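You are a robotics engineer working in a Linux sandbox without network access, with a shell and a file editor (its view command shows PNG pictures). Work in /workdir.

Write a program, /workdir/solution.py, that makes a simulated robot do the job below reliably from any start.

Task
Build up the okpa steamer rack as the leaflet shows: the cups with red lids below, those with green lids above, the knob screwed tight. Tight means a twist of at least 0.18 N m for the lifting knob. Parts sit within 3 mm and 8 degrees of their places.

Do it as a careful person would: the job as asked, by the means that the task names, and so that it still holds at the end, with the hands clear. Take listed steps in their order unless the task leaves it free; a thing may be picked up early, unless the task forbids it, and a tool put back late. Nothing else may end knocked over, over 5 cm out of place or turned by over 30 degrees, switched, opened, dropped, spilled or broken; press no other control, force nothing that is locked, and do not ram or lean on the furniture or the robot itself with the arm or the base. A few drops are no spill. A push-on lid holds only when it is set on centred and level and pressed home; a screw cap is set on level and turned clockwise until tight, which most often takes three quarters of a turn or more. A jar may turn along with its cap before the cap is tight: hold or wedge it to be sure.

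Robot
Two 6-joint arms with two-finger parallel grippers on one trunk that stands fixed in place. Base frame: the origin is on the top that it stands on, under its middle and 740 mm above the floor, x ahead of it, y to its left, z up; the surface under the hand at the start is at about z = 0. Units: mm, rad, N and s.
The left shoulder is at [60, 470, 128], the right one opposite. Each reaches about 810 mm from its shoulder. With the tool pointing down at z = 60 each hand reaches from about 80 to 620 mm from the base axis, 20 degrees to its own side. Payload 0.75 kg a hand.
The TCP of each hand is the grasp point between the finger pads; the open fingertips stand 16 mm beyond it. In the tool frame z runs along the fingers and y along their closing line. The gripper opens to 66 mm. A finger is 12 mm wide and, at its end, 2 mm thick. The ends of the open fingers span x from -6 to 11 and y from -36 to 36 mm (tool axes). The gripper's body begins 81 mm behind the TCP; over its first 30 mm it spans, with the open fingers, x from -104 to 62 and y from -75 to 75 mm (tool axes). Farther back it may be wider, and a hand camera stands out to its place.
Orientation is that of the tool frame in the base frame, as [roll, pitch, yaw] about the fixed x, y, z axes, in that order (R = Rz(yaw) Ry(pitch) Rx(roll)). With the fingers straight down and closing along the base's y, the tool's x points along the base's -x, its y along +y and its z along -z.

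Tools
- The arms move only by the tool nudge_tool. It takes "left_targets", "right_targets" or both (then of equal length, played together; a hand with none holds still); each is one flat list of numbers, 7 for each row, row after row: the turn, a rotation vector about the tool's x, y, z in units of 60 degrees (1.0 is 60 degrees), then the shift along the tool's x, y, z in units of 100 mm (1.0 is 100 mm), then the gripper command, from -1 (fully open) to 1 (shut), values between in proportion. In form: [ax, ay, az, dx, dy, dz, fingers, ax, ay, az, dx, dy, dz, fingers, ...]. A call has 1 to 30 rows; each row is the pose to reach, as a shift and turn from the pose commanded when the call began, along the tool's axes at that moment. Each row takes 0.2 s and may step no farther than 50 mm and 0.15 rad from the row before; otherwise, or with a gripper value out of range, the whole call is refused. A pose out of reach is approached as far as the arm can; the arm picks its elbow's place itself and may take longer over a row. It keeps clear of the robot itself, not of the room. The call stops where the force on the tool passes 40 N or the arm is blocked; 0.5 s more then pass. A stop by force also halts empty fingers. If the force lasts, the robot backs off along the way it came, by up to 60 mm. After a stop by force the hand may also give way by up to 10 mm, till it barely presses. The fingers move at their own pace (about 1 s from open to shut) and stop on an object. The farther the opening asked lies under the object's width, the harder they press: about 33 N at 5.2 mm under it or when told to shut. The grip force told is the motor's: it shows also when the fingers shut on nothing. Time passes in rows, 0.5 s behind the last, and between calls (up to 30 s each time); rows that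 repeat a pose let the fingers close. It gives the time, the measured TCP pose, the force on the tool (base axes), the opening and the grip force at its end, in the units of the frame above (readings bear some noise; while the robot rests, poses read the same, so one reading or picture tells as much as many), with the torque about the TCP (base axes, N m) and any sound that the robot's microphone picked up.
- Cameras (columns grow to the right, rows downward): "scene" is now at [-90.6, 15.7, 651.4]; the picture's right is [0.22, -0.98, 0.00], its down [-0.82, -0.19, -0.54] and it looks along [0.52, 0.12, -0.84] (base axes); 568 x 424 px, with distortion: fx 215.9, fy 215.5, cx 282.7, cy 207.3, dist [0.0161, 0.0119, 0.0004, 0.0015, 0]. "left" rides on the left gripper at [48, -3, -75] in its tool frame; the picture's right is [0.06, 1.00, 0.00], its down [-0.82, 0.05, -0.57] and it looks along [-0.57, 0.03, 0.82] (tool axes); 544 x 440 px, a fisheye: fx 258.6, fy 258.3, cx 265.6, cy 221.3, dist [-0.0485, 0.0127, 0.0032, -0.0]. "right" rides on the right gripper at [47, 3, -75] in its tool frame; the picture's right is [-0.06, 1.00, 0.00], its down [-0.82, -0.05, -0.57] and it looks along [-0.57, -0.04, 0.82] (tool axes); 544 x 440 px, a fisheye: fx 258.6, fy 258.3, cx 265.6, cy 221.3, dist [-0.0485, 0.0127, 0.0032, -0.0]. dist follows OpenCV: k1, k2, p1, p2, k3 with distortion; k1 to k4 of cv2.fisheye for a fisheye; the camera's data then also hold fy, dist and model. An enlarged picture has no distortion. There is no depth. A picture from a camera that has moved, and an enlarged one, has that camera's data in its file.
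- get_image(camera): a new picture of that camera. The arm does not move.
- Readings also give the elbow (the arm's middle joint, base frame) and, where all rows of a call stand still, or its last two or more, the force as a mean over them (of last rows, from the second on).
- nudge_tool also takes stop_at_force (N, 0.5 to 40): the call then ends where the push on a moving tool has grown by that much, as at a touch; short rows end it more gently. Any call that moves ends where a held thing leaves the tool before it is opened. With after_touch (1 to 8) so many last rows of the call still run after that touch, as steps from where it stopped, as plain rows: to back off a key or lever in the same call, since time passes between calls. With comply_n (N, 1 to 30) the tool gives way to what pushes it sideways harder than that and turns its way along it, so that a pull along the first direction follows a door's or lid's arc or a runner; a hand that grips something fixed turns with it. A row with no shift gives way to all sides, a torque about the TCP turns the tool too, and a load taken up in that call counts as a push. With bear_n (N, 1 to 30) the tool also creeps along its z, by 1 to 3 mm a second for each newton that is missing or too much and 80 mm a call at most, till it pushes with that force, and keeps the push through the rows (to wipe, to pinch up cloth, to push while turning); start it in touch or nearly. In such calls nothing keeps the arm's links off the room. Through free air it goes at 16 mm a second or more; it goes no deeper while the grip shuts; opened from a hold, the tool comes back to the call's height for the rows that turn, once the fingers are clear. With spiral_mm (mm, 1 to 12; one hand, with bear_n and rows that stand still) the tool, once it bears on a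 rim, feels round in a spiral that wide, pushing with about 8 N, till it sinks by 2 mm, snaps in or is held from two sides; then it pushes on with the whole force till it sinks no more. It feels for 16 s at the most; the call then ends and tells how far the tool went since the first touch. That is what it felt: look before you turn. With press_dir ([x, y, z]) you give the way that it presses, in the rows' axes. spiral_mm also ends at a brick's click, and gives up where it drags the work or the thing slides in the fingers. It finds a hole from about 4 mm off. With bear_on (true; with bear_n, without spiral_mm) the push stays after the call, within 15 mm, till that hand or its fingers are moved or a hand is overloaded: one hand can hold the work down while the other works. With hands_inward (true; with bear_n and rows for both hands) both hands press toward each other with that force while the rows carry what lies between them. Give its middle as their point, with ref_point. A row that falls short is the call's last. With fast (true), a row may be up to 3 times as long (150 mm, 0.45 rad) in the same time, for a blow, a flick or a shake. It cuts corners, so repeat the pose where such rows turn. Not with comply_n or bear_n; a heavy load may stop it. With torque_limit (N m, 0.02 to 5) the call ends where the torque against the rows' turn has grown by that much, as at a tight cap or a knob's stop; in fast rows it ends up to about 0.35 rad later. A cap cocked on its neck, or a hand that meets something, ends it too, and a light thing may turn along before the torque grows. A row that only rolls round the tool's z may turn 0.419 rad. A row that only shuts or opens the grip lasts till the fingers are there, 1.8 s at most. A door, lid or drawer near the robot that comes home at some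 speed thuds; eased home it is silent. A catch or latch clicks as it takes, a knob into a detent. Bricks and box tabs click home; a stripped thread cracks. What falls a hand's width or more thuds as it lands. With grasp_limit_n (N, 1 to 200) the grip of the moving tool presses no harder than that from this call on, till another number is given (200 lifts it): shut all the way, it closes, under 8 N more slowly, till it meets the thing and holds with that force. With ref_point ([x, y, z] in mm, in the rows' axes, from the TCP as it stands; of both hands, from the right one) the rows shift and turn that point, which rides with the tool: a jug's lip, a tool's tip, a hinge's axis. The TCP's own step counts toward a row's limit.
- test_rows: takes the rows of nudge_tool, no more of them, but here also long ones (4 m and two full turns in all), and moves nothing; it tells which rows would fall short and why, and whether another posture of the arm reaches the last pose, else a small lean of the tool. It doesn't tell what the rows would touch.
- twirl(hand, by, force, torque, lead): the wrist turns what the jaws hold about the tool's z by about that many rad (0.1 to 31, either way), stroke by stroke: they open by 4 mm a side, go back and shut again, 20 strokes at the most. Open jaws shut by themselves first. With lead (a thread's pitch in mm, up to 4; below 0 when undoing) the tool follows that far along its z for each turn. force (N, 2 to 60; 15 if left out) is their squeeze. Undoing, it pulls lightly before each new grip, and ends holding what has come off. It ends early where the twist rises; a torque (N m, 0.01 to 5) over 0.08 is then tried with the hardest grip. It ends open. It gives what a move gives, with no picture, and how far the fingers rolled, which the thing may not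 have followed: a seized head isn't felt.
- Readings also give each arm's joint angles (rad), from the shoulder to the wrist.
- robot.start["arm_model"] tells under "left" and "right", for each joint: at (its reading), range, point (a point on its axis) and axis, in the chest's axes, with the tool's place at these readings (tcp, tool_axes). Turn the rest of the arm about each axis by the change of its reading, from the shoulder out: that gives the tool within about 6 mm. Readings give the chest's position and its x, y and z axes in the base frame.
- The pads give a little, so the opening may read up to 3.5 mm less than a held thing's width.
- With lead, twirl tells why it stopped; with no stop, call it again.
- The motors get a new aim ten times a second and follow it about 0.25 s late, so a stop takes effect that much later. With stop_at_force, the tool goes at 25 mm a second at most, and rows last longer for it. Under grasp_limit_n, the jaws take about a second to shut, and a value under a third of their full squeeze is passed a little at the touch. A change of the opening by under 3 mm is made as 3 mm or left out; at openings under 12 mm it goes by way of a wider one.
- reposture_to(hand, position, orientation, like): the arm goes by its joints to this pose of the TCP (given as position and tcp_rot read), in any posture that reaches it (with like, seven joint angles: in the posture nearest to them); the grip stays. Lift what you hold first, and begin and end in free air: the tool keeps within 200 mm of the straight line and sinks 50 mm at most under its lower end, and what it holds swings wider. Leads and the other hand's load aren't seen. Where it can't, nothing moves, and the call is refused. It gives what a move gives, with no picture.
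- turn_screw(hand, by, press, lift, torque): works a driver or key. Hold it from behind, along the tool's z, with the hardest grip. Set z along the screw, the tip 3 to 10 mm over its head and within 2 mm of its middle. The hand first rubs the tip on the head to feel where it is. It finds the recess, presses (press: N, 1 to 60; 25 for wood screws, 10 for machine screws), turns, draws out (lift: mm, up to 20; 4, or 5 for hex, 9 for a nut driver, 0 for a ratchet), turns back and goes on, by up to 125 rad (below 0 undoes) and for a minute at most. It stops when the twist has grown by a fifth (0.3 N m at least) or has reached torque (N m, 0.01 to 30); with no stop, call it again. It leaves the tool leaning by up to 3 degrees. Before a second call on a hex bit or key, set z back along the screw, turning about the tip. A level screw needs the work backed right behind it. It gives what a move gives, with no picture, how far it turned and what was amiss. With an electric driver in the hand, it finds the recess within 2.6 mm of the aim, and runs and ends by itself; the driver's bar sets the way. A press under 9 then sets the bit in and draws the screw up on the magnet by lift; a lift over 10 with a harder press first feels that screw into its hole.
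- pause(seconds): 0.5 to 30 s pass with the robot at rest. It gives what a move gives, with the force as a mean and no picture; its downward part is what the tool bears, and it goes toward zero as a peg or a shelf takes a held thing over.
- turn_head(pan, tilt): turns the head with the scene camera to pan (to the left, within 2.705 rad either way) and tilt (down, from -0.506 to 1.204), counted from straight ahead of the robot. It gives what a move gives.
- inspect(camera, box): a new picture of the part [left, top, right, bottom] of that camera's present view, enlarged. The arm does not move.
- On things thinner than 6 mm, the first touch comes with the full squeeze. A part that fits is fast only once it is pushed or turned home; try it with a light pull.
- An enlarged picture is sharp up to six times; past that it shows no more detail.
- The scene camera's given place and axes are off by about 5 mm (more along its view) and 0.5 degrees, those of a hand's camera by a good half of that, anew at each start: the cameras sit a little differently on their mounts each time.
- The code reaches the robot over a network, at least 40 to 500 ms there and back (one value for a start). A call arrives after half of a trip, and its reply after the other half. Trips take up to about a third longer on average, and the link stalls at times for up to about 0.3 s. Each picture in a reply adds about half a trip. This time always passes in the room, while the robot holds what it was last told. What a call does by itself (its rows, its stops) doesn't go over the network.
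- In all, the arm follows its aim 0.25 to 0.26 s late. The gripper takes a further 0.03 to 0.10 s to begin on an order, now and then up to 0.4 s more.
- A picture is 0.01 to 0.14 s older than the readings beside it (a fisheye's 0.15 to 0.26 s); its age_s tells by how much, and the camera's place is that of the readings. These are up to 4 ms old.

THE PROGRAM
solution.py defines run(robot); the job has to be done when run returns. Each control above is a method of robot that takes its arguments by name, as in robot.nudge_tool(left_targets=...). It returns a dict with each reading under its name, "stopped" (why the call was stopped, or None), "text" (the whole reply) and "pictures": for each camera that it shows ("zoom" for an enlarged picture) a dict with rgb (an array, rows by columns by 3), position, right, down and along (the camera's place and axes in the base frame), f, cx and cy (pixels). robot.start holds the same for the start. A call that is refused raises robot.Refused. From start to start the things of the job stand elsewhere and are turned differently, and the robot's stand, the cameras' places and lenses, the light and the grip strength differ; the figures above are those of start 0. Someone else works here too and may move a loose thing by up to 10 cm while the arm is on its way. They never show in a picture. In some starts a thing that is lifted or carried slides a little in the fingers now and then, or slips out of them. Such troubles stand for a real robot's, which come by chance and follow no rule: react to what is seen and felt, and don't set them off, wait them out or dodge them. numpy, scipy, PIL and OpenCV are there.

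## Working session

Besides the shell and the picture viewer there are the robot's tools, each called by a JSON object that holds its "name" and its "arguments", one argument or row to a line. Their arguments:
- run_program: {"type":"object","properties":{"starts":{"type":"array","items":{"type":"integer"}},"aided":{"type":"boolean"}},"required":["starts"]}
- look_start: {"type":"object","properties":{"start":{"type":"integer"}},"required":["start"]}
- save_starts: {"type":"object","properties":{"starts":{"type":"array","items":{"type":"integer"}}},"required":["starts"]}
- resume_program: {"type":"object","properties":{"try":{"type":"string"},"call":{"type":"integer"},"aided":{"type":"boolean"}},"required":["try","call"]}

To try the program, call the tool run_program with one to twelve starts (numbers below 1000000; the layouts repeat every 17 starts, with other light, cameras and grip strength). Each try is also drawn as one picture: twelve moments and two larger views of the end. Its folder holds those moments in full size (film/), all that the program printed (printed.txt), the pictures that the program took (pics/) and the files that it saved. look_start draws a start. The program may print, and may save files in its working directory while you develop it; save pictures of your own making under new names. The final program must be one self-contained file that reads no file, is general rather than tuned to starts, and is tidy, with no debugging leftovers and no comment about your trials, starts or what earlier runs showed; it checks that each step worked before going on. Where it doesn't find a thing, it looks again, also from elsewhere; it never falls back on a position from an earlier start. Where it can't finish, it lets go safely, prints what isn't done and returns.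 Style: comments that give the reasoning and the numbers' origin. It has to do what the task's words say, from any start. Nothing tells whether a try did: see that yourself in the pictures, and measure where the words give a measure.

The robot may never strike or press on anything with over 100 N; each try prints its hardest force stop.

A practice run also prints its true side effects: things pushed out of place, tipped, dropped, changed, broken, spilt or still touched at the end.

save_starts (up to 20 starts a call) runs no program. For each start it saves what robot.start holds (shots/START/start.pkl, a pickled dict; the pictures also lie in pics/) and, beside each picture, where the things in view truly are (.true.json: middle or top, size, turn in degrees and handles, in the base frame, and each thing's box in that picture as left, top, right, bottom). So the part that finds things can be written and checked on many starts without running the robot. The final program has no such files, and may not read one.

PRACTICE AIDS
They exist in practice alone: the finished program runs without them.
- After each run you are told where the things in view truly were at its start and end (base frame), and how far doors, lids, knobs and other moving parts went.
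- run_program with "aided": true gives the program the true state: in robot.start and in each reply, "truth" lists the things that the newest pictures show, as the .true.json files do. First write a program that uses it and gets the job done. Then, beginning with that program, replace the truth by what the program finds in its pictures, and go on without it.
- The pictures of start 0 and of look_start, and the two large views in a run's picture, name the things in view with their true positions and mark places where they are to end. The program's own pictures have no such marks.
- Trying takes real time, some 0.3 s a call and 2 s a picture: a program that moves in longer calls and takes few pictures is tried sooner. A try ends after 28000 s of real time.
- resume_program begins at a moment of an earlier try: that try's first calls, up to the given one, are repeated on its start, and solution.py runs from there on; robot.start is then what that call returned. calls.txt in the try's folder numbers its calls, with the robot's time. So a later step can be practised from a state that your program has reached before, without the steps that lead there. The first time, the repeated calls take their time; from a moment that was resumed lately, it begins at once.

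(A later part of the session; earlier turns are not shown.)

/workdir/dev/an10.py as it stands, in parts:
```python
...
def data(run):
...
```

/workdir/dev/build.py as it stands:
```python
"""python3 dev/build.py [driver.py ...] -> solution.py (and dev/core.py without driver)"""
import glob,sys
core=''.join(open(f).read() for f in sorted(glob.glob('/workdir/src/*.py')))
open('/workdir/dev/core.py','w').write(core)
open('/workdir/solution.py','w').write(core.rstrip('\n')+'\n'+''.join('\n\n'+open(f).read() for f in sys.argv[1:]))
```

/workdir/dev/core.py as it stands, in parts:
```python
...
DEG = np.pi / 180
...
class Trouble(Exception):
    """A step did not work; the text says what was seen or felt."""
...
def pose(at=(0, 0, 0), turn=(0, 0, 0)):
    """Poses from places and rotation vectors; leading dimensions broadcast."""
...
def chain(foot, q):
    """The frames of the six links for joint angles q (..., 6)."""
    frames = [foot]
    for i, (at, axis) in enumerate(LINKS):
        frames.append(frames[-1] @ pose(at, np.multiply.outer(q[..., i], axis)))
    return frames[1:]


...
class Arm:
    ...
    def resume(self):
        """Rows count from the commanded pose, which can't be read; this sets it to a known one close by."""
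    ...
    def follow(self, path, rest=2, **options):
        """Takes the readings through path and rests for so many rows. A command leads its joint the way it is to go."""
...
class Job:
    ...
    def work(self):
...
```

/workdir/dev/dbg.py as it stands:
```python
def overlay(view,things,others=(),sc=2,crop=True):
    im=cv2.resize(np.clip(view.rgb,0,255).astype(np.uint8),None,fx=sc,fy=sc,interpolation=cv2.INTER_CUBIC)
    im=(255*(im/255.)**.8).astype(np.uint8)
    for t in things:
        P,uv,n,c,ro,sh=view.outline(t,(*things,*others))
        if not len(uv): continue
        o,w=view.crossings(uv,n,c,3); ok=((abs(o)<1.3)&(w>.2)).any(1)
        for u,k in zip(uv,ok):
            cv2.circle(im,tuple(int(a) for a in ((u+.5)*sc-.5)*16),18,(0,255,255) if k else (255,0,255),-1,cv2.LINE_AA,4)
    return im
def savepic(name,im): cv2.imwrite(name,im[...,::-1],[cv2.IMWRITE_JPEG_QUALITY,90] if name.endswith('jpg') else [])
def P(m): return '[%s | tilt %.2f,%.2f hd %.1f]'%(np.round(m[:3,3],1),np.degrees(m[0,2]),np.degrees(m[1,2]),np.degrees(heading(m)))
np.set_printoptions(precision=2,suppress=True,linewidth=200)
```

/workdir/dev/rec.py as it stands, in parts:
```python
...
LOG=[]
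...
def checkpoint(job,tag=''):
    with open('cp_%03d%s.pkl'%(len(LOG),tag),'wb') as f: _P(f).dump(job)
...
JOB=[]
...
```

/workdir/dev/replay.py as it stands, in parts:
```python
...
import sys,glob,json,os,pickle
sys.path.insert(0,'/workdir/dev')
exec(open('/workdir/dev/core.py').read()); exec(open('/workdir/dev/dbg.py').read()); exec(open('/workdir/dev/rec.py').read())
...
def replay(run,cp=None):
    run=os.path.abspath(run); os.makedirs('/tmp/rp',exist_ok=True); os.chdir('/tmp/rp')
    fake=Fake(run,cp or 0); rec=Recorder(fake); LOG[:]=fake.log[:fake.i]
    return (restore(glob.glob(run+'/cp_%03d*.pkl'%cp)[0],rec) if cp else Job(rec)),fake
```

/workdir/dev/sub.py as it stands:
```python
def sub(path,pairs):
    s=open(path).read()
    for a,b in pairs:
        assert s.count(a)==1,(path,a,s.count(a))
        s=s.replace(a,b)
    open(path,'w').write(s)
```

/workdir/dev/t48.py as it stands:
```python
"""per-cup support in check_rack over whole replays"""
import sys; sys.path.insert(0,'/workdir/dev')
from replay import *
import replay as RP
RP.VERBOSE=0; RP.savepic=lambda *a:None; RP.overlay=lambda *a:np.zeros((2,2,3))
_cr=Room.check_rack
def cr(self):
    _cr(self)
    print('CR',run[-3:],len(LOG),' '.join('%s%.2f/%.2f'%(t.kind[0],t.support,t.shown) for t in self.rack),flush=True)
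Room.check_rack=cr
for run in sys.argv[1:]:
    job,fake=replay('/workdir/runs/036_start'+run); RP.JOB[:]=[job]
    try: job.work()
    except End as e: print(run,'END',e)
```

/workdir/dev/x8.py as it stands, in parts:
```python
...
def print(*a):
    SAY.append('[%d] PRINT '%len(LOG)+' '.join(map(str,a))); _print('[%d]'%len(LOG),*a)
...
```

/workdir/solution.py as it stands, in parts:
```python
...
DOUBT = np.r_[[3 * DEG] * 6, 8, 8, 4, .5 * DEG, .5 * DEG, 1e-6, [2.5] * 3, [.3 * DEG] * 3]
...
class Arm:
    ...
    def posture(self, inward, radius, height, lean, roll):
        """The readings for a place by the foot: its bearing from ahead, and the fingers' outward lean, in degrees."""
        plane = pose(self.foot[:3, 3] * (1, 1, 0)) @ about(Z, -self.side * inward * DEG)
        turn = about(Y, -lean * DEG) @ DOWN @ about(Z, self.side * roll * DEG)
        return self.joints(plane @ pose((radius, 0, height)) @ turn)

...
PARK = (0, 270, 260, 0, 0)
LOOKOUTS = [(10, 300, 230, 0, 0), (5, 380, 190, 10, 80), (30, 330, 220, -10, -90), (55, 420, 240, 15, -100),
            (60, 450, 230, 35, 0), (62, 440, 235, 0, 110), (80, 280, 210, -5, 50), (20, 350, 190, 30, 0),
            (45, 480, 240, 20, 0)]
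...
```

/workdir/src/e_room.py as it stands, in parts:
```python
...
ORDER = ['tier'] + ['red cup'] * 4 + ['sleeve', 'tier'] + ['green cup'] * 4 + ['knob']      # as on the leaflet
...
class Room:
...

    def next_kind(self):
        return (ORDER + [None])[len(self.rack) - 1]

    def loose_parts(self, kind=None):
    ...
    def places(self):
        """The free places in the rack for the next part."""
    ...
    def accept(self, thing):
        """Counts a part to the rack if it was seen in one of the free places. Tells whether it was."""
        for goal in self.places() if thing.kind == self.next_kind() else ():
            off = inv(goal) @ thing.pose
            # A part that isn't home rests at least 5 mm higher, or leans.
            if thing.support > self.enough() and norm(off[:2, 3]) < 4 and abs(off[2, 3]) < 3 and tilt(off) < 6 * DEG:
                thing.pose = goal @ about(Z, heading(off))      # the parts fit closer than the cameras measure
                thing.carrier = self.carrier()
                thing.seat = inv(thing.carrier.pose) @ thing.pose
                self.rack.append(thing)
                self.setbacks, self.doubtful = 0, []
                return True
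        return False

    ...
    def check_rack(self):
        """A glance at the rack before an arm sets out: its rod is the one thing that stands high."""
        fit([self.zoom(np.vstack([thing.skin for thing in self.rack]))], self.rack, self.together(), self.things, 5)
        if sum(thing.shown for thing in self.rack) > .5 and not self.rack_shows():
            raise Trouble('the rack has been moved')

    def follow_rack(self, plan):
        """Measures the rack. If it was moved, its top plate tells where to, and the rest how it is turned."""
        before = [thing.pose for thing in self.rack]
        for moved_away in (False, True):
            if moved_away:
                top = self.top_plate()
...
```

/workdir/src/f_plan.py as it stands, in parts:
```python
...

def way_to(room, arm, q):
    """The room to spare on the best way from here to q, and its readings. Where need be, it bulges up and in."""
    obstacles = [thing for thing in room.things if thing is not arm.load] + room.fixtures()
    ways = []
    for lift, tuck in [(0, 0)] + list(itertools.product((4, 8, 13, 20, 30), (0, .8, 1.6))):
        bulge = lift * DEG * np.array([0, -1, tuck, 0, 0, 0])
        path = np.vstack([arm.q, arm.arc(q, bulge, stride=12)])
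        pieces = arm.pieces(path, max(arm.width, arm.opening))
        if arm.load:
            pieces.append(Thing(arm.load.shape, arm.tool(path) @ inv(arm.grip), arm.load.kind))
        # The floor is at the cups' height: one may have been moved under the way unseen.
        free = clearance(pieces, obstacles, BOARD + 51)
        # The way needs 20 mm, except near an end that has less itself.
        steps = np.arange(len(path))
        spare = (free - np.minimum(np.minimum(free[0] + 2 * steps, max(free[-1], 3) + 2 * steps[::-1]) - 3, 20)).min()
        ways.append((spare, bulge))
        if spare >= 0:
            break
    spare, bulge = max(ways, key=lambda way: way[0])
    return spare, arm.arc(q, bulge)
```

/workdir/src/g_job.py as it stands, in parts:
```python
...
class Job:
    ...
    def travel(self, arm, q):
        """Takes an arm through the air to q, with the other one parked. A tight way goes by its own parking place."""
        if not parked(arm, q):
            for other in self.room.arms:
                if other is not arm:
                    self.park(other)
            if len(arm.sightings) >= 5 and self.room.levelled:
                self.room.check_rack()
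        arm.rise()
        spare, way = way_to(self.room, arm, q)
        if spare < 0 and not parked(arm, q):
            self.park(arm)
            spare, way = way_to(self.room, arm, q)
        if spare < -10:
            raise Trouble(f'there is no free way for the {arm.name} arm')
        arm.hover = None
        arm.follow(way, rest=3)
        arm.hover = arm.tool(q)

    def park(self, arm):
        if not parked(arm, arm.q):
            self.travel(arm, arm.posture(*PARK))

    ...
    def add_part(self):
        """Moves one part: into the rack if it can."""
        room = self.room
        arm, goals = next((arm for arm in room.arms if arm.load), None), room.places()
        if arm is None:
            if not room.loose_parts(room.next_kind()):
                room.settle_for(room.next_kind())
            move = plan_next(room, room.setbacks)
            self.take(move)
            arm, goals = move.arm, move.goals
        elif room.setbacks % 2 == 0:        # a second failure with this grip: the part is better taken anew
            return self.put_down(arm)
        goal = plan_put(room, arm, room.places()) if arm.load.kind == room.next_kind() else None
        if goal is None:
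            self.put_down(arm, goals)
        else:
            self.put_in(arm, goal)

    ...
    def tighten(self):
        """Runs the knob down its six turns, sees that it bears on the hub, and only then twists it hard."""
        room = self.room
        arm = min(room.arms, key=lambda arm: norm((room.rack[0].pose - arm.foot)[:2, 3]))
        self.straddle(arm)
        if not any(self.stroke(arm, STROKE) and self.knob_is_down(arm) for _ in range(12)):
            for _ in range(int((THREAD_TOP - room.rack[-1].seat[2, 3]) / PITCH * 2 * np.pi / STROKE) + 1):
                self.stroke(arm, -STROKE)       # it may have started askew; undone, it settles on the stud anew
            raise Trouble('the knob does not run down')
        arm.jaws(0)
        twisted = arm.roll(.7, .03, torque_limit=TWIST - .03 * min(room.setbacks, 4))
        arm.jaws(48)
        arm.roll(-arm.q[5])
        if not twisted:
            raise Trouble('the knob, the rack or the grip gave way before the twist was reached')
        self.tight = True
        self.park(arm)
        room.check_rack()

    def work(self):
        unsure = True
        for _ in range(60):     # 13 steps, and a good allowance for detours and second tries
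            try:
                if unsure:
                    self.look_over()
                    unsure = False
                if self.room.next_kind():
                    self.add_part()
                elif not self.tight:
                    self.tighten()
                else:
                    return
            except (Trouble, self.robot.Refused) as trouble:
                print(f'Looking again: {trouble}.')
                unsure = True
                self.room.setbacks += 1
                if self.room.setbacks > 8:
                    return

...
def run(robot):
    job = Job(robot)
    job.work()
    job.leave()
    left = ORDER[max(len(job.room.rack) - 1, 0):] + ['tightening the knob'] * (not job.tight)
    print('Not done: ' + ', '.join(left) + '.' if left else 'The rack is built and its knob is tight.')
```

View /workdir/runs/036_start129/film/11_161s.png

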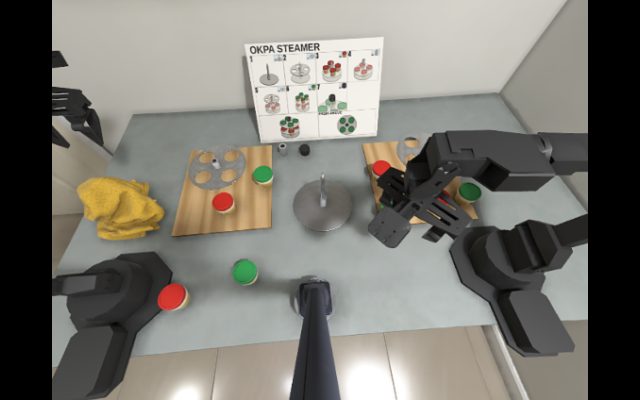

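```bash
cd /workdir && cp -r src /tmp/src_036 && cp solution.py /tmp/sol_036.py && cat > /tmp/c.py <<'E'
import sys; sys.path.insert(0,'/workdir/dev')
from replay import *
import replay as RP
np.set_printoptions(suppress=True,linewidth=200,precision=1)
job,fake=replay('/workdir/runs/036_start129',82)
room=job.room
old=way_to
src=open('/workdir/src/f_plan.py').read(); src=src[src.index('def way_to'):].replace('(4, 8, 13, 20, 30)','(4, 8, 13, 20, 30, -6, -12)')
exec(src)
arm=room.arms[1]; print('now',old(room,arm,arm.posture(*PARK))[0],way_to(room,arm,arm.posture(*PARK))[0])
rng=np.random.default_rng(0)
for arm in room.arms:
  for t in range(8):
    arm.errors=rng.normal(size=18)*DOUBT*1.3; o=[]
    for a,b in zip([PARK]+LOOKOUTS,LOOKOUTS):
        arm.q=arm.posture(*a); s=way_to(room,arm,arm.posture(*b))[0]
        arm.q=arm.posture(*b); o.append('%d:%d/%d'%(s,old(room,arm,arm.posture(*PARK))[0],way_to(room,arm,arm.posture(*PARK))[0]))
    print(arm.name,arm.errors[6:8],' '.join(o))
E
python3 /tmp/c.py; cat /tmp/t48.txt | grep CR | head -50
```

```text
now -11.10575810789669 3.0
left [13.6  9.8] 10:10/10 10:10/10 10:10/10 10:10/10 10:10/10 10:10/10 10:10/10 10:10/10 10:10/10
left [9.4 1. ] 10:10/10 10:10/10 10:10/10 10:10/10 10:10/10 10:10/10 10:10/10 10:10/10 10:10/10
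left [14.   8.1] 10:10/10 10:10/10 10:10/10 10:10/10 10:10/10 10:10/10 10:10/10 10:10/10 10:10/10
left [ -4.5 -12.2] 10:10/10 10:10/10 10:10/10 10:10/10 10:10/10 10:10/10 10:10/10 10:10/10 10:10/10
left [ 0.5 20.8] 10:10/10 10:10/10 10:10/10 10:10/10 10:10/10 10:10/10 10:10/10 10:10/10 10:10/10
left [ 1.7 -6.1] 10:10/10 10:10/10 10:10/10 10:10/10 10:10/10 10:10/10 10:10/10 10:10/10 10:10/10
left [ 7.2 -7.9] 10:10/10 10:10/10 10:10/10 10:10/10 10:10/10 10:10/10 10:10/10 10:10/10 10:10/10
left [ 3.7 13.8] 10:10/10 10:10/10 10:10/10 10:10/10 10:10/10 10:10/10 10:10/10 10:10/10 10:10/10
right [-3.   0.9] 10:10/10 10:10/10 10:10/10 10:10/10 10:10/10 10:10/10 6:2/2 6:10/10 10:10/10
right [17.1  9.5] 10:10/10 10:10/10 10:10/10 10:10/10 10:10/10 10:10/10 5:-2/5 5:10/10 10:10/10
right [-5.  14.4] 10:10/10 10:10/10 10:10/10 10:10/10 10:10/10 10:10/10 9:9/9 6:10/10 10:10/10
right [ 8.4 -5. ] 10:10/10 10:10/10 10:10/10 10:10/10 10:10/10 10:10/10 5:-2/5 5:10/10 10:10/10
right [-6.7  7.1] 10:10/10 10:10/10 10:10/10 10:10/10 10:10/10 10:10/10 7:2/2 7:10/10 10:10/10
right [13.5 -3.6] 10:10/10 10:10/10 10:10/10 10:10/10 10:10/10 10:10/10 5:-7/5 5:10/10 10:10/10
right [-8.6 24.4] 10:10/10 10:10/10 10:10/10 10:10/10 10:10/10 10:10/10 10:10/10 8:10/10 10:10/10
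right [ 0.4 -7.7] 10:10/10 10:10/10 10:10/10 10:10/10 10:10/10 10:10/10 5:-5/5 5:8/8 8:10/10
CR 122 62 s0.95/0.83
CR 122 65 s0.92/0.95
```

```bash
cd /workdir && cat > /tmp/a.py <<'E'
import sys; sys.path.insert(0,'/workdir/dev')
from an10 import *
import os
np.set_printoptions(suppress=True,linewidth=200)
A=[]
for run in sorted(glob.glob('/workdir/runs/03[2-6]*')):
    if not os.path.exists(run+'/log.pkl'): continue
    try: D=data(run)
    except Exception as e: continue
    for i,h,n,gf,q0,q,qc,far,ld in D:
        if n>=9 and abs(q-q0)[:3].max()>8*DEG and np.isfinite(qc).all() and q[0]==q[0] and chain(pose((0,0,128)),q)[-1][2,3]>110:
            e=np.maximum(np.maximum(qc-q-ld[1],ld[0]-(qc-q)),0)   # beyond the friction band
            A.append((abs(e).max()/DEG,run[-3:],h,i,(e/DEG).round(1)))
bad=[a for a in A if a[1]=='120' and a[2]=='right' and 330<a[3]<1239]; ok=[a for a in A if not(a[1]=='120' and a[2]=='right' and 330<a[3]<1239)]
print(len(ok),np.percentile([a[0] for a in ok],[50,90,95,99,100]).round(2)); print(len(bad),np.percentile([a[0] for a in bad],[0,10,50,100]).round(2))
for a in sorted(ok,key=lambda a:-a[0])[:15]: print(a)
E
python3 /tmp/a.py
```

```text
861 [0.22 0.47 0.59 0.81 1.13]
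25 [1.07 1.36 1.9  2.64]
(np.float64(1.1305591684949647), '120', 'left', 109, array([0. , 0.4, 1.1, 0.1, 0. , 0.6]))
(np.float64(1.1034131598161876), '121', 'left', 279, array([0. , 0.4, 0.1, 0. , 1.1, 0. ]))
(np.float64(1.0846338717626454), '124', 'right', 233, array([0. , 0.4, 1.1, 0. , 0. , 0.7]))
(np.float64(1.0582590575598305), '110', 'left', 229, array([0.8, 0. , 0. , 0.2, 0. , 1.1]))
(np.float64(0.9714912001493569), '110', 'left', 242, array([0. , 0.9, 1. , 0. , 0. , 0. ]))
(np.float64(0.9403186608651743), '132', 'right', 533, array([0.9, 0. , 0.7, 0.1, 0. , 0.8]))
(np.float64(0.9105763779600684), '124', 'left', 364, array([0.9, 0. , 0. , 0.1, 0.5, 0.6]))
(np.float64(0.8262810138614292), '115', 'right', 403, array([0. , 0.1, 0.8, 0.4, 0.2, 0.5]))
(np.float64(0.8196508216641314), '115', 'left', 608, array([0. , 0.4, 0.8, 0. , 0.3, 0.3]))
(np.float64(0.8089834891287637), '110', 'left', 355, array([0.8, 0. , 0. , 0. , 0.2, 0.8]))
(np.float64(0.7943438854014121), '115', 'left', 164, array([0.7, 0. , 0. , 0.2, 0. , 0.8]))
(np.float64(0.7875468158214389), '110', 'right', 506, array([0.2, 0.1, 0.8, 0. , 0.6, 0.4]))
(np.float64(0.7696481157632573), '121', 'right', 396, array([0.2, 0. , 0.3, 0.1, 0.8, 0.4]))
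(np.float64(0.7586392721498251), '132', 'right', 546, array([0.1, 0. , 0.8, 0.2, 0.6, 0.1]))
(np.float64(0.7302211130602604), '126', 'right', 240, array([0.1, 0.2, 0.1, 0.3, 0.1, 0.7]))
```

```bash
cd /workdir && PYTHONPATH=$PYTHONPATH:dev python3 - <<'E'
from sub import sub
sub('src/f_plan.py',[
('''    """The room to spare on the best way from here to q, and its readings. Where need be, it bulges up and in."""
''','''    """The room to spare on the best way from here to q, and its readings.

    Where need be, it bulges up and in to clear the parts, or outward to keep the elbow off the wall.
    """
'''),
('(4, 8, 13, 20, 30), (0, .8, 1.6)','(4, 8, 13, 20, 30, -6, -12), (0, .8, 1.6)')])
sub('src/e_room.py',[
('''    def next_kind(self):
        return (ORDER + [None])[len(self.rack) - 1]
''','''    def lacking(self):
        """The parts that are not in the rack, in their order."""
        kinds = list(ORDER)
        for thing in self.rack[1:]:
            kinds.remove(thing.kind)
        return kinds

    def next_kind(self):
        """What goes in next, or None. Once the upper tier is on, there is no way to the lower one's holes."""
        kinds = self.lacking()
        return next((kind for kind in kinds if kind != 'red cup' or 'tier' in kinds), None)
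'''),
('''                self.rack.append(thing)
                self.setbacks, self.doubtful = 0, []
''','''                self.rack.append(thing)
                self.rack.sort(key=lambda part: part.kind == 'knob')        # it stays last, if a cup is put back
                self.setbacks, self.doubtful = 0, []
'''),
('''        """A glance at the rack before an arm sets out: its rod is the one thing that stands high."""
''','''        """A glance at the rack before an arm sets out, as its rod is the one thing that stands high; and at the end."""
'''),
('''            raise Trouble('the rack has been moved')
''','''            raise Trouble('the rack has been moved')
        for thing in self.rack:
            if 'cup' in thing.kind and thing.shown > .4 and thing.support < .4:
                self.rack.remove(thing)
                self.things.remove(thing)
                raise Trouble(f'a {thing.kind} has left its place')
''')])
sub('src/g_job.py',[
('''        arm.follow(way, rest=3)
''','''        arm.follow(way, rest=3)
        if abs(arm.q - q).max() > 1.2 * DEG:    # more than friction explains: the commanded pose is not as reckoned
            arm.resume()
            arm.follow([q])
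'''),
('''            self.park(arm)
        room.doubtful = []
''','''            self.park(arm)
            arm.command = None      # nothing is taken on trust, not even this
        room.doubtful = []
'''),
('''next((arm for arm in room.arms if arm.load), None), room.places()
''','''next((arm for arm in room.arms if arm.load), None), ()
'''),
('''        self.tight = True
        self.park(arm)
        room.check_rack()
''','''        self.tight = True
'''),
('''                    self.tighten()
                else:
                    return
''','''                    self.tighten()
                else:
                    for arm in self.room.arms:
                        self.park(arm)
                    return self.room.check_rack()
'''),
('''    left = ORDER[max(len(job.room.rack) - 1, 0):] + [''','''    left = job.room.lacking() + ['''),
])
E
sleep 420; grep -c CR /tmp/t48.txt; grep "CR 122" /tmp/t48.txt | tail -32; grep END /tmp/t48.txt
```

```text
109
CR 122 62 s0.95/0.83
CR 122 65 s0.92/0.95
CR 122 93 s0.88/1.00
CR 122 106 s0.88/1.00
CR 122 118 s0.88/1.00
CR 122 161 s1.00/0.24 t0.96/0.67
CR 122 173 s0.93/0.54 t0.91/0.97
CR 122 191 s1.00/0.19 t0.95/0.42 r0.98/0.55
CR 122 205 s0.95/0.54 t0.82/0.83 r0.97/0.62
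CR 122 220 s0.98/0.22 t0.92/0.33 r0.95/0.80 r0.99/0.71
CR 122 232 s0.92/0.54 t0.80/0.69 r0.96/0.69 r0.98/0.81
CR 122 246 s0.97/0.50 t0.84/0.53 r0.97/0.80 r0.96/0.80 r0.99/0.57
CR 122 258 s0.99/0.28 t0.89/0.38 r0.94/0.80 r0.96/0.81 r1.00/0.24
CR 122 276 s0.97/0.47 t0.84/0.37 r0.96/0.81 r0.97/0.80 r1.00/0.57 r0.90/0.79
CR 122 293 s0.96/0.46 t0.85/0.37 r0.96/0.80 r0.95/0.79 r0.99/0.56 r0.89/0.78
CR 122 303 s0.97/0.46 t0.85/0.37 r0.95/0.80 r0.96/0.80 r1.00/0.57 r0.89/0.79
CR 122 316 s0.95/0.47 t0.84/0.38 r0.97/0.81 r0.96/0.79 r1.00/0.57 r0.89/0.78
CR 122 344 s0.85/0.34 t0.86/0.26 r0.95/0.80 r0.98/0.79 r1.00/0.57 r0.90/0.62 s0.93/0.90
CR 122 356 s0.84/0.34 t0.84/0.26 r0.96/0.80 r0.98/0.79 r0.99/0.57 r0.90/0.62 s0.93/0.91
CR 122 405 s0.94/0.26 t0.91/0.17 r0.95/0.54 r0.98/0.64 r0.90/0.20 r0.82/0.33 s0.00/0.00 t0.92/0.98
CR 122 418 s0.95/0.05 t0.90/0.05 r1.00/0.35 r0.00/0.00 r0.00/0.00 r0.00/0.00 s0.00/0.00 t0.89/0.26
CR 122 438 s1.00/0.20 t0.94/0.16 r0.95/0.54 r0.98/0.49 r0.90/0.11 r0.84/0.33 s0.00/0.00 t0.84/0.59 g1.00/0.61
CR 122 451 s1.00/0.14 t1.00/0.06 r0.00/0.00 r1.00/0.10 r0.00/0.00 r0.00/0.00 s0.00/0.00 t0.00/0.00 g0.00/0.00
CR 122 468 s0.97/0.27 t0.96/0.15 r0.91/0.41 r0.98/0.49 r0.85/0.10 r0.80/0.04 s0.00/0.00 t0.84/0.59 g1.00/0.58 g1.00/0.59
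CR 122 480 s0.93/0.26 t0.91/0.16 r0.91/0.41 r0.98/0.49 r0.85/0.10 r0.92/0.10 s0.00/0.00 t0.83/0.71 g1.00/0.58 g1.00/0.58
CR 122 496 s0.96/0.27 t0.95/0.14 r0.95/0.41 r0.98/0.49 r0.00/0.00 r0.97/0.10 s0.00/0.00 t0.88/0.55 g1.00/0.79 g0.98/0.79 g0.95/0.63
CR 122 509 s0.95/0.27 t0.95/0.14 r0.95/0.41 r0.98/0.49 r0.00/0.00 r0.92/0.10 s0.00/0.00 t0.88/0.55 g1.00/0.79 g0.98/0.78 g0.95/0.65
CR 122 523 s0.94/0.27 t0.96/0.14 r0.95/0.41 r0.98/0.48 r0.00/0.00 r0.00/0.00 s0.00/0.00 t0.92/0.38 g0.99/0.79 g0.97/0.79 g0.88/0.77 g0.88/0.76
CR 122 535 s0.94/0.27 t0.95/0.14 r0.94/0.42 r0.98/0.48 r0.00/0.00 r0.00/0.00 s0.00/0.00 t0.91/0.38 g1.00/0.79 g0.97/0.79 g0.90/0.77 g0.87/0.77
CR 122 558 s1.00/0.19 t0.93/0.14 r0.94/0.42 r0.98/0.49 r0.00/0.00 r0.00/0.00 s0.00/0.00 t0.90/0.28 g1.00/0.79 g0.96/0.77 g0.93/0.77 g0.92/0.57 k0.95/1.00
CR 122 612 s0.98/0.19 t0.94/0.14 r0.93/0.41 r0.98/0.50 r0.00/0.00 r0.00/0.00 s0.00/0.00 t0.93/0.25 g0.99/0.56 g0.95/0.79 g0.26/0.76 g0.93/0.58 k0.93/1.00
```

```bash
cd /workdir && cat dev/x14.py; sleep 560; python3 - <<'E'
import re,collections
m=collections.defaultdict(list)
for l in open('/tmp/t48.txt'):
    if l.startswith('CR'):
        w=l.split()
        for x in w[3:]:
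            if x[0] in 'rg':
                s,sh=map(float,x[1:].split('/'))
                if sh>.4: m[w[1]].append((s,sh,x[0],w[2]))
for k,v in m.items(): print(k,len(v),sorted(v)[:3])
E
grep END /tmp/t48.txt
```

```text
RESUME=glob.glob('/workdir/runs/032_start115/cp_275.pkl')[0] if (glob:=__import__('glob')) else None
def work(job):
    room=job.room; thing=room.loose_parts('red cup')[0]; arm=room.arms[0]
    grips,hc=grips_for('red cup'); leans=[(s[0],l) for s in CUP_HOLD.seats for l in s[2]]
    start=framings(thing,thing.pose)[0]
    cs={}
    for r in (114,110,105,100,95,85):
        off=arm.errors[6:8]
        FIXTURES[2]=column(60+off[0],470+off[1],0,87,r); FIXTURES[3]=column(60+off[0],470+off[1],0,170,58)
        cs[r]=hand_costs(room,arm,thing,start,grips)[0]
    if arm.command is None: arm.resume()
    def ok(tool,m):
        inward=(arm.foot-tool)[:3,3]*(1,1,0); tool=pose(m*unit(inward))@tool
        down=arm.joints(np.array([backed(tool,h) for h in (LIFT,LIFT/2,-3)]))
        path=np.vstack([np.linspace(arm.command,down[0],12),down[1:]])
        t=job.robot.test_rows(**arm.targets(arm.nominal(path)))['text']
        return 'fall short' not in t,t
    n=0
    for i,s in np.argwhere(np.isfinite(cs[85])):
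        big=max(r for r in cs if np.isfinite(cs[r][i,s])); best=None
        for m in (0,3,6,10):
            o,t=ok(start@grips[i,s],m)
            if not o: break
            best=m
        if best is None and n<2: n+=1; _print(t[:700])
        _print(leans[i],s*15,'r',big,'margin',best)
_Job.work=work; _Job.leave=lambda job:None
122 82 [(0.26, 0.76, 'g', '612'), (0.87, 0.77, 'g', '535'), (0.88, 0.76, 'g', '523')]
121 77 [(0.85, 0.78, 'r', '212'), (0.85, 0.78, 'r', '224'), (0.87, 0.78, 'r', '252')]
123 82 [(0.87, 0.64, 'r', '310'), (0.87, 0.72, 'r', '277'), (0.88, 0.63, 'r', '322')]
124 68 [(0.93, 0.77, 'g', '485'), (0.94, 0.67, 'r', '219'), (0.94, 0.76, 'g', '501')]
125 80 [(0.88, 0.78, 'g', '482'), (0.89, 0.66, 'g', '506'), (0.89, 0.78, 'g', '470')]
126 72 [(0.83, 0.49, 'r', '357'), (0.84, 0.42, 'r', '535'), (0.85, 0.5, 'r', '369')]
127 75 [(0.54, 0.47, 'r', '558'), (0.64, 0.46, 'r', '558'), (0.93, 0.61, 'g', '558')]
128 2 [(0.98, 0.67, 'r', '206'), (1.0, 0.46, 'r', '194')]
```

```bash
cd /workdir && pkill -f t48.py; PYTHONPATH=$PYTHONPATH:dev python3 - <<'E'
from sub import sub
sub('src/e_room.py',[
('''            if 'cup' in thing.kind and thing.shown > .4 and thing.support < .4:
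                self.rack.remove(thing)
                self.things.remove(thing)
''','''            if 'cup' in thing.kind and thing.shown > .4 and thing.support < .45:    # an empty hole gives about 0.25
                self.rack.remove(thing)
''')])
E
python3 dev/build.py dev/dbg.py dev/rec.py dev/x8.py && cat > /tmp/d.py <<'E'
import sys; sys.path.insert(0,'/workdir/dev')
from replay import *
import replay as RP
job,fake=replay('/workdir/runs/036_start122',555); RP.JOB[:]=[job]
job.tighten(); job.park(job.room.arms[0]); print(fake.i,len(LOG))
checkpoint(job,'x')
try: job.work()
except End as e: print('END',e)
print(job.room.lacking(),job.room.next_kind())
E
python3 /tmp/d.py | tail -8; ls /tmp/rp/cp_*x.pkl; cp /tmp/rp/cp_611x.pkl /workdir/dev/cp_611x.pkl; echo "RESUME='/workdir/dev/cp_611x.pkl'" > dev/x16.py; python3 dev/build.py dev/dbg.py dev/rec.py dev/x8.py dev/x16.py
```

```text
[593] roll 4.6 went 4.58 {'torque_limit': 0.12} False [[315.  140.2 164.9] | tilt -0.04,0.13 hd 1.5] 34.6 [-0.4, -3.2, 0.0] []
[597] roll 4.6 went 4.58 {'torque_limit': 0.12} False [[314.8 140.4 164.3] | tilt 0.02,0.25 hd 1.4] 35.1 [-2.0, 2.8, 0.4] []
[601] roll 4.6 went 1.34 {'torque_limit': 0.12} True [[313.7 139.7 164.9] | tilt -0.33,0.05 hd -172.8] 34.3 [-0.5, 1.0, 0.0] []
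[603] look l drift [ 1.1  0.  -0.8] [-0.1  0.1  0.2] | stand 0.91 by [ 1.  -0.7 -0. ] [0.1 0.  0. ] hd 25.1 askew 0.1 true  | knob 0.98 [[  0.2  -0.1 143.8] | tilt -0.01,0.01 hd -134.8]
[606] roll 0.7 went 0.32 {'torque_limit': 0.35} True [[313.4 140.  164.9] | tilt -0.40,0.14 hd 169.2] 33.8 [-0.1, 1.3, -0.2] []
611 611
END log has inspect at 611, asked pause
[] None
/tmp/rp/cp_611x.pkl
```

{"name": "resume_program", "arguments": {
  "try": "036_start122",
  "call": 611
}}

```text
start 122: the program ran to its end; ended at 1215 s after 120 calls; force stops 0; side effects: none; picture: runs/037_start122/film.png
truly, at the start (base frame, mm): steamer stand middle [311.0, 136.0, 80.0], turned 25.0 degrees; steamer tier middle [418.0, 490.0, 24.0], turned -90.0 degrees; red okpa cup middle [211.0, 587.0, 35.0], turned 1.0 degrees; red okpa cup middle [259.0, -102.0, 35.0], turned -155.0 degrees; red okpa cup middle [101.0, 317.0, 26.0], turned -3.0 degrees; red okpa cup middle [489.0, 88.0, 26.0], turned 173.0 degrees; steamer tier middle [443.0, -281.0, 24.0], turned 174.0 degrees; green okpa cup middle [133.0, -242.0, 26.0], turned 129.0 degrees; green okpa cup middle [213.0, 450.0, 35.0], turned 58.0 degrees; green okpa cup middle [103.0, -23.0, 26.0], turned 113.0 degrees; green okpa cup middle [373.0, 270.0, 25.0], turned -179.0 degrees; spacer sleeve middle [426.0, 279.0, 13.0], turned 0.0 degrees; lifting knob middle [393.0, -60.0, 23.0], turned 149.0 degrees; right cup board middle [360.0, -150.0, 5.0], turned -90.0 degrees; steamer leaflet middle [639.0, 170.0, 133.0], turned -89.0 degrees; left cup board middle [360.0, 450.0, 5.0], turned -90.0 degrees
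truly, at the end (base frame, mm): steamer stand middle [312.0, 135.0, 80.0], turned 25.0 degrees; steamer tier middle [311.0, 136.0, 60.0], turned -154.0 degrees; red okpa cup middle [256.0, 156.0, 44.0], turned -117.0 degrees; red okpa cup middle [367.0, 117.0, 44.0], turned 147.0 degrees; red okpa cup middle [292.0, 81.0, 44.0], turned -172.0 degrees; steamer tier middle [312.0, 136.0, 130.0], turned -64.0 degrees; green okpa cup middle [368.0, 116.0, 114.0], turned 80.0 degrees; green okpa cup middle [330.0, 191.0, 114.0], turned 40.0 degrees; green okpa cup middle [292.0, 80.0, 114.0], turned 135.0 degrees; green okpa cup middle [255.0, 155.0, 114.0], turned -59.0 degrees; lifting knob middle [312.0, 135.0, 159.0], turned 175.0 degrees; left cup board middle [360.0, 450.0, 5.0], turned -90.0 degrees; yellow t-shirt middle [300.0, 744.0, 35.0], its own corners (two of the hem, then the upper outer ends) [[295.0, 663.0, 2.0], [277.0, 739.0, 1.0], [398.0, 761.0, 1.0], [227.0, 683.0, 3.0]], the middle of its top edge [352.0, 836.0, 2.0], 17% lying open; right cup board middle [360.0, -150.0, 5.0], turned -90.0 degrees
[12] Looking again: a green cup has left its place.
[120] The rack is built and its knob is tight.
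[120] real 1920 cpu 52
```

```bash
cd /workdir && cut -c1-230 runs/037_start122/say.txt
```

```text
[12] PRINT Looking again: a green cup has left its place.
[23] ACCEPT? green cup 0.26 [[-0.1  0.6  3.4] | tilt 0.04,-0.17 hd 0.1]
[62] SEEN missing [] sightings [7, 7] s(314,140,79) g(440,207,26 t75)
[62] TAKE green cup left cost 14.9 at [[460.  223.7  19.4] | tilt -42.34,-35.67 hd -139.9] lean 110 t 1079 real 1737 cpu 41
[67] look l drift [-1.3  0.6 -1. ] [ 0.   0.1 -0. ] | green cup 0.95 by [-0.2 -0.3 -0. ] [-0.   0.  -0.1]
[70] look l drift [-1.1  0.1 -0.2] [-0.   0.  -0.1] | green cup 0.85 by [ 0.   0.1 -0. ] [0.  0.  0.1]
[72] trim 1 [ 1.4 -0.5] [0.1 0.1 0.6] -> [0.9 0.4] [0.3 0.2 0.3]
[76] look l drift [-0.8  0.1 -0. ] [0. 0. 0.] | load 0.85 by [-1.5 -0.2 -2.3] [-0.   0.4  0. ]
[76] width 53.7
[84] look l drift [-0.4 -0.1 -0.2] [-0.  0.  0.] | load 0.82 by [ 0.8  0.5 -0.4] [ 0.  -0.1  0.2]
[89] look l drift [-0.3 -0.5  0.1] [-0.  -0.   0.1] | green cup 0.94 by [ 0.8 -2.8 -1.1] [ 0.3  0.6 -1. ]
[92] TAKE green cup left cost 8.3 at [[ 73.5 253.4  18.1] | tilt 55.50,-1.02 hd -1.1] lean 65 t 1166 real 1837 cpu 45
[96] look l drift [ 1.1 -0.2  0.3] [-0.  -0.1  0.1] | green cup 0.98 by [-0.5 -0.4  0.3] [-0.1  1.2  0.4]
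[99] look l drift [ 1.  -0.1 -0. ] [-0.1  0.1  0.2] | green cup 0.97 by [ 0.  -0.   0.1] [ 0.  -0.1 -0.1]
[104] look l drift [ 1.  -1.  -0.1] [-0.   0.2  0.1] | load 0.99 by [-2.3 -0.4 -0.8] [ 0.1 -0.6 -0.2]
[104] width 54.5
[108] look l drift [ 1.2  1.7 -0.1] [ 0.1  0.2 -0.2] | stand 0.92 by [-0.1  0.1  0.1] [0.  0.1 0. ] hd 25.5 askew -0.1 true  | load 0.94 by [ 1.9  1.8 -1.4] [ 0.2 -0.2  0.2]
[111] look l drift [0.2 1.3 0.2] [-0.  -0.   0.1] | stand 0.91 by [-0.  -0.2 -0.1] [-0.  -0.   0.1] hd 25.6 askew -0.4 true  | load 0.97 by [-0.4 -0.8 -0. ] [-0.2 -0.4  0.2]
[114] look l drift [ 0.6  0.8 -0.5] [-0.1  0.  -0.4] | stand 0.90 by [0.2 0.1 0. ] [ 0.1 -0.1  0.1] hd 25.7 askew -0.3 true  | load 0.90 by [0.5 0.4 0.5] [ 0.4 -0.2  0.1]
[118] look l drift [0.5 1.7 0.1] [-0.   0.  -0.1] | stand 0.94 by [ 0.1  0.  -0.2] [ 0.   0.  -0.3] hd 25.4 askew 0.2 true  | green cup 0.95 by [-0.2 -0.   0. ] [-0.  -0.6  0.2]
[118] ACCEPT? green cup 0.95 [[0.2 0.  0.3] | tilt 0.52,-0.30 hd 60.0]
[120] PRINT The rack is built and its knob is tight.
[120] PRINT real 1920 cpu 52
```

View /workdir/runs/037_start122/film.png

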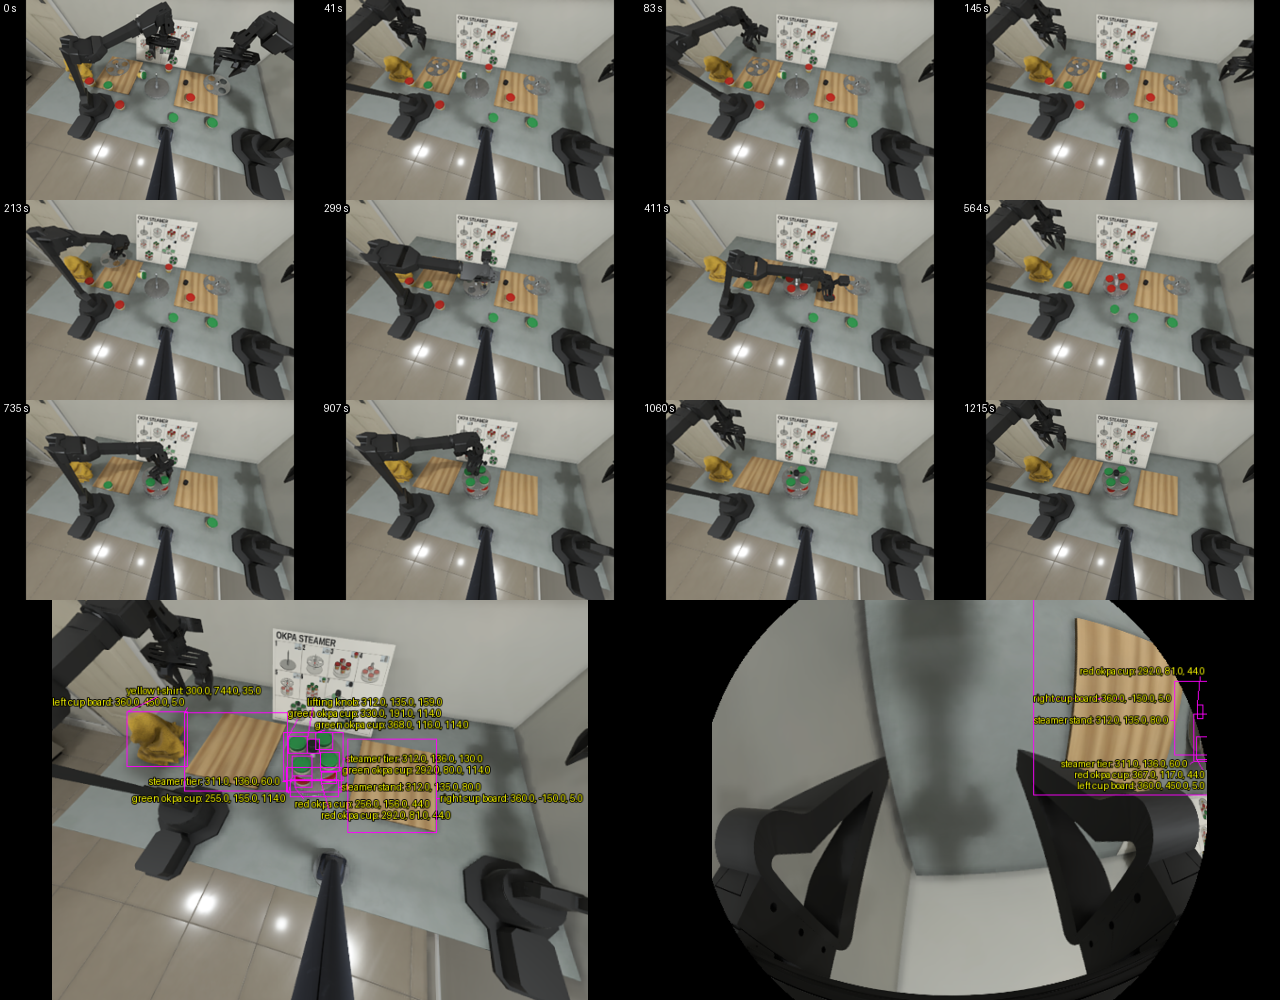

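```bash
cd /workdir && python3 dev/build.py dev/dbg.py dev/rec.py dev/x8.py && awk 'length>120' src/*.py | head
```

```text
(no output)
```

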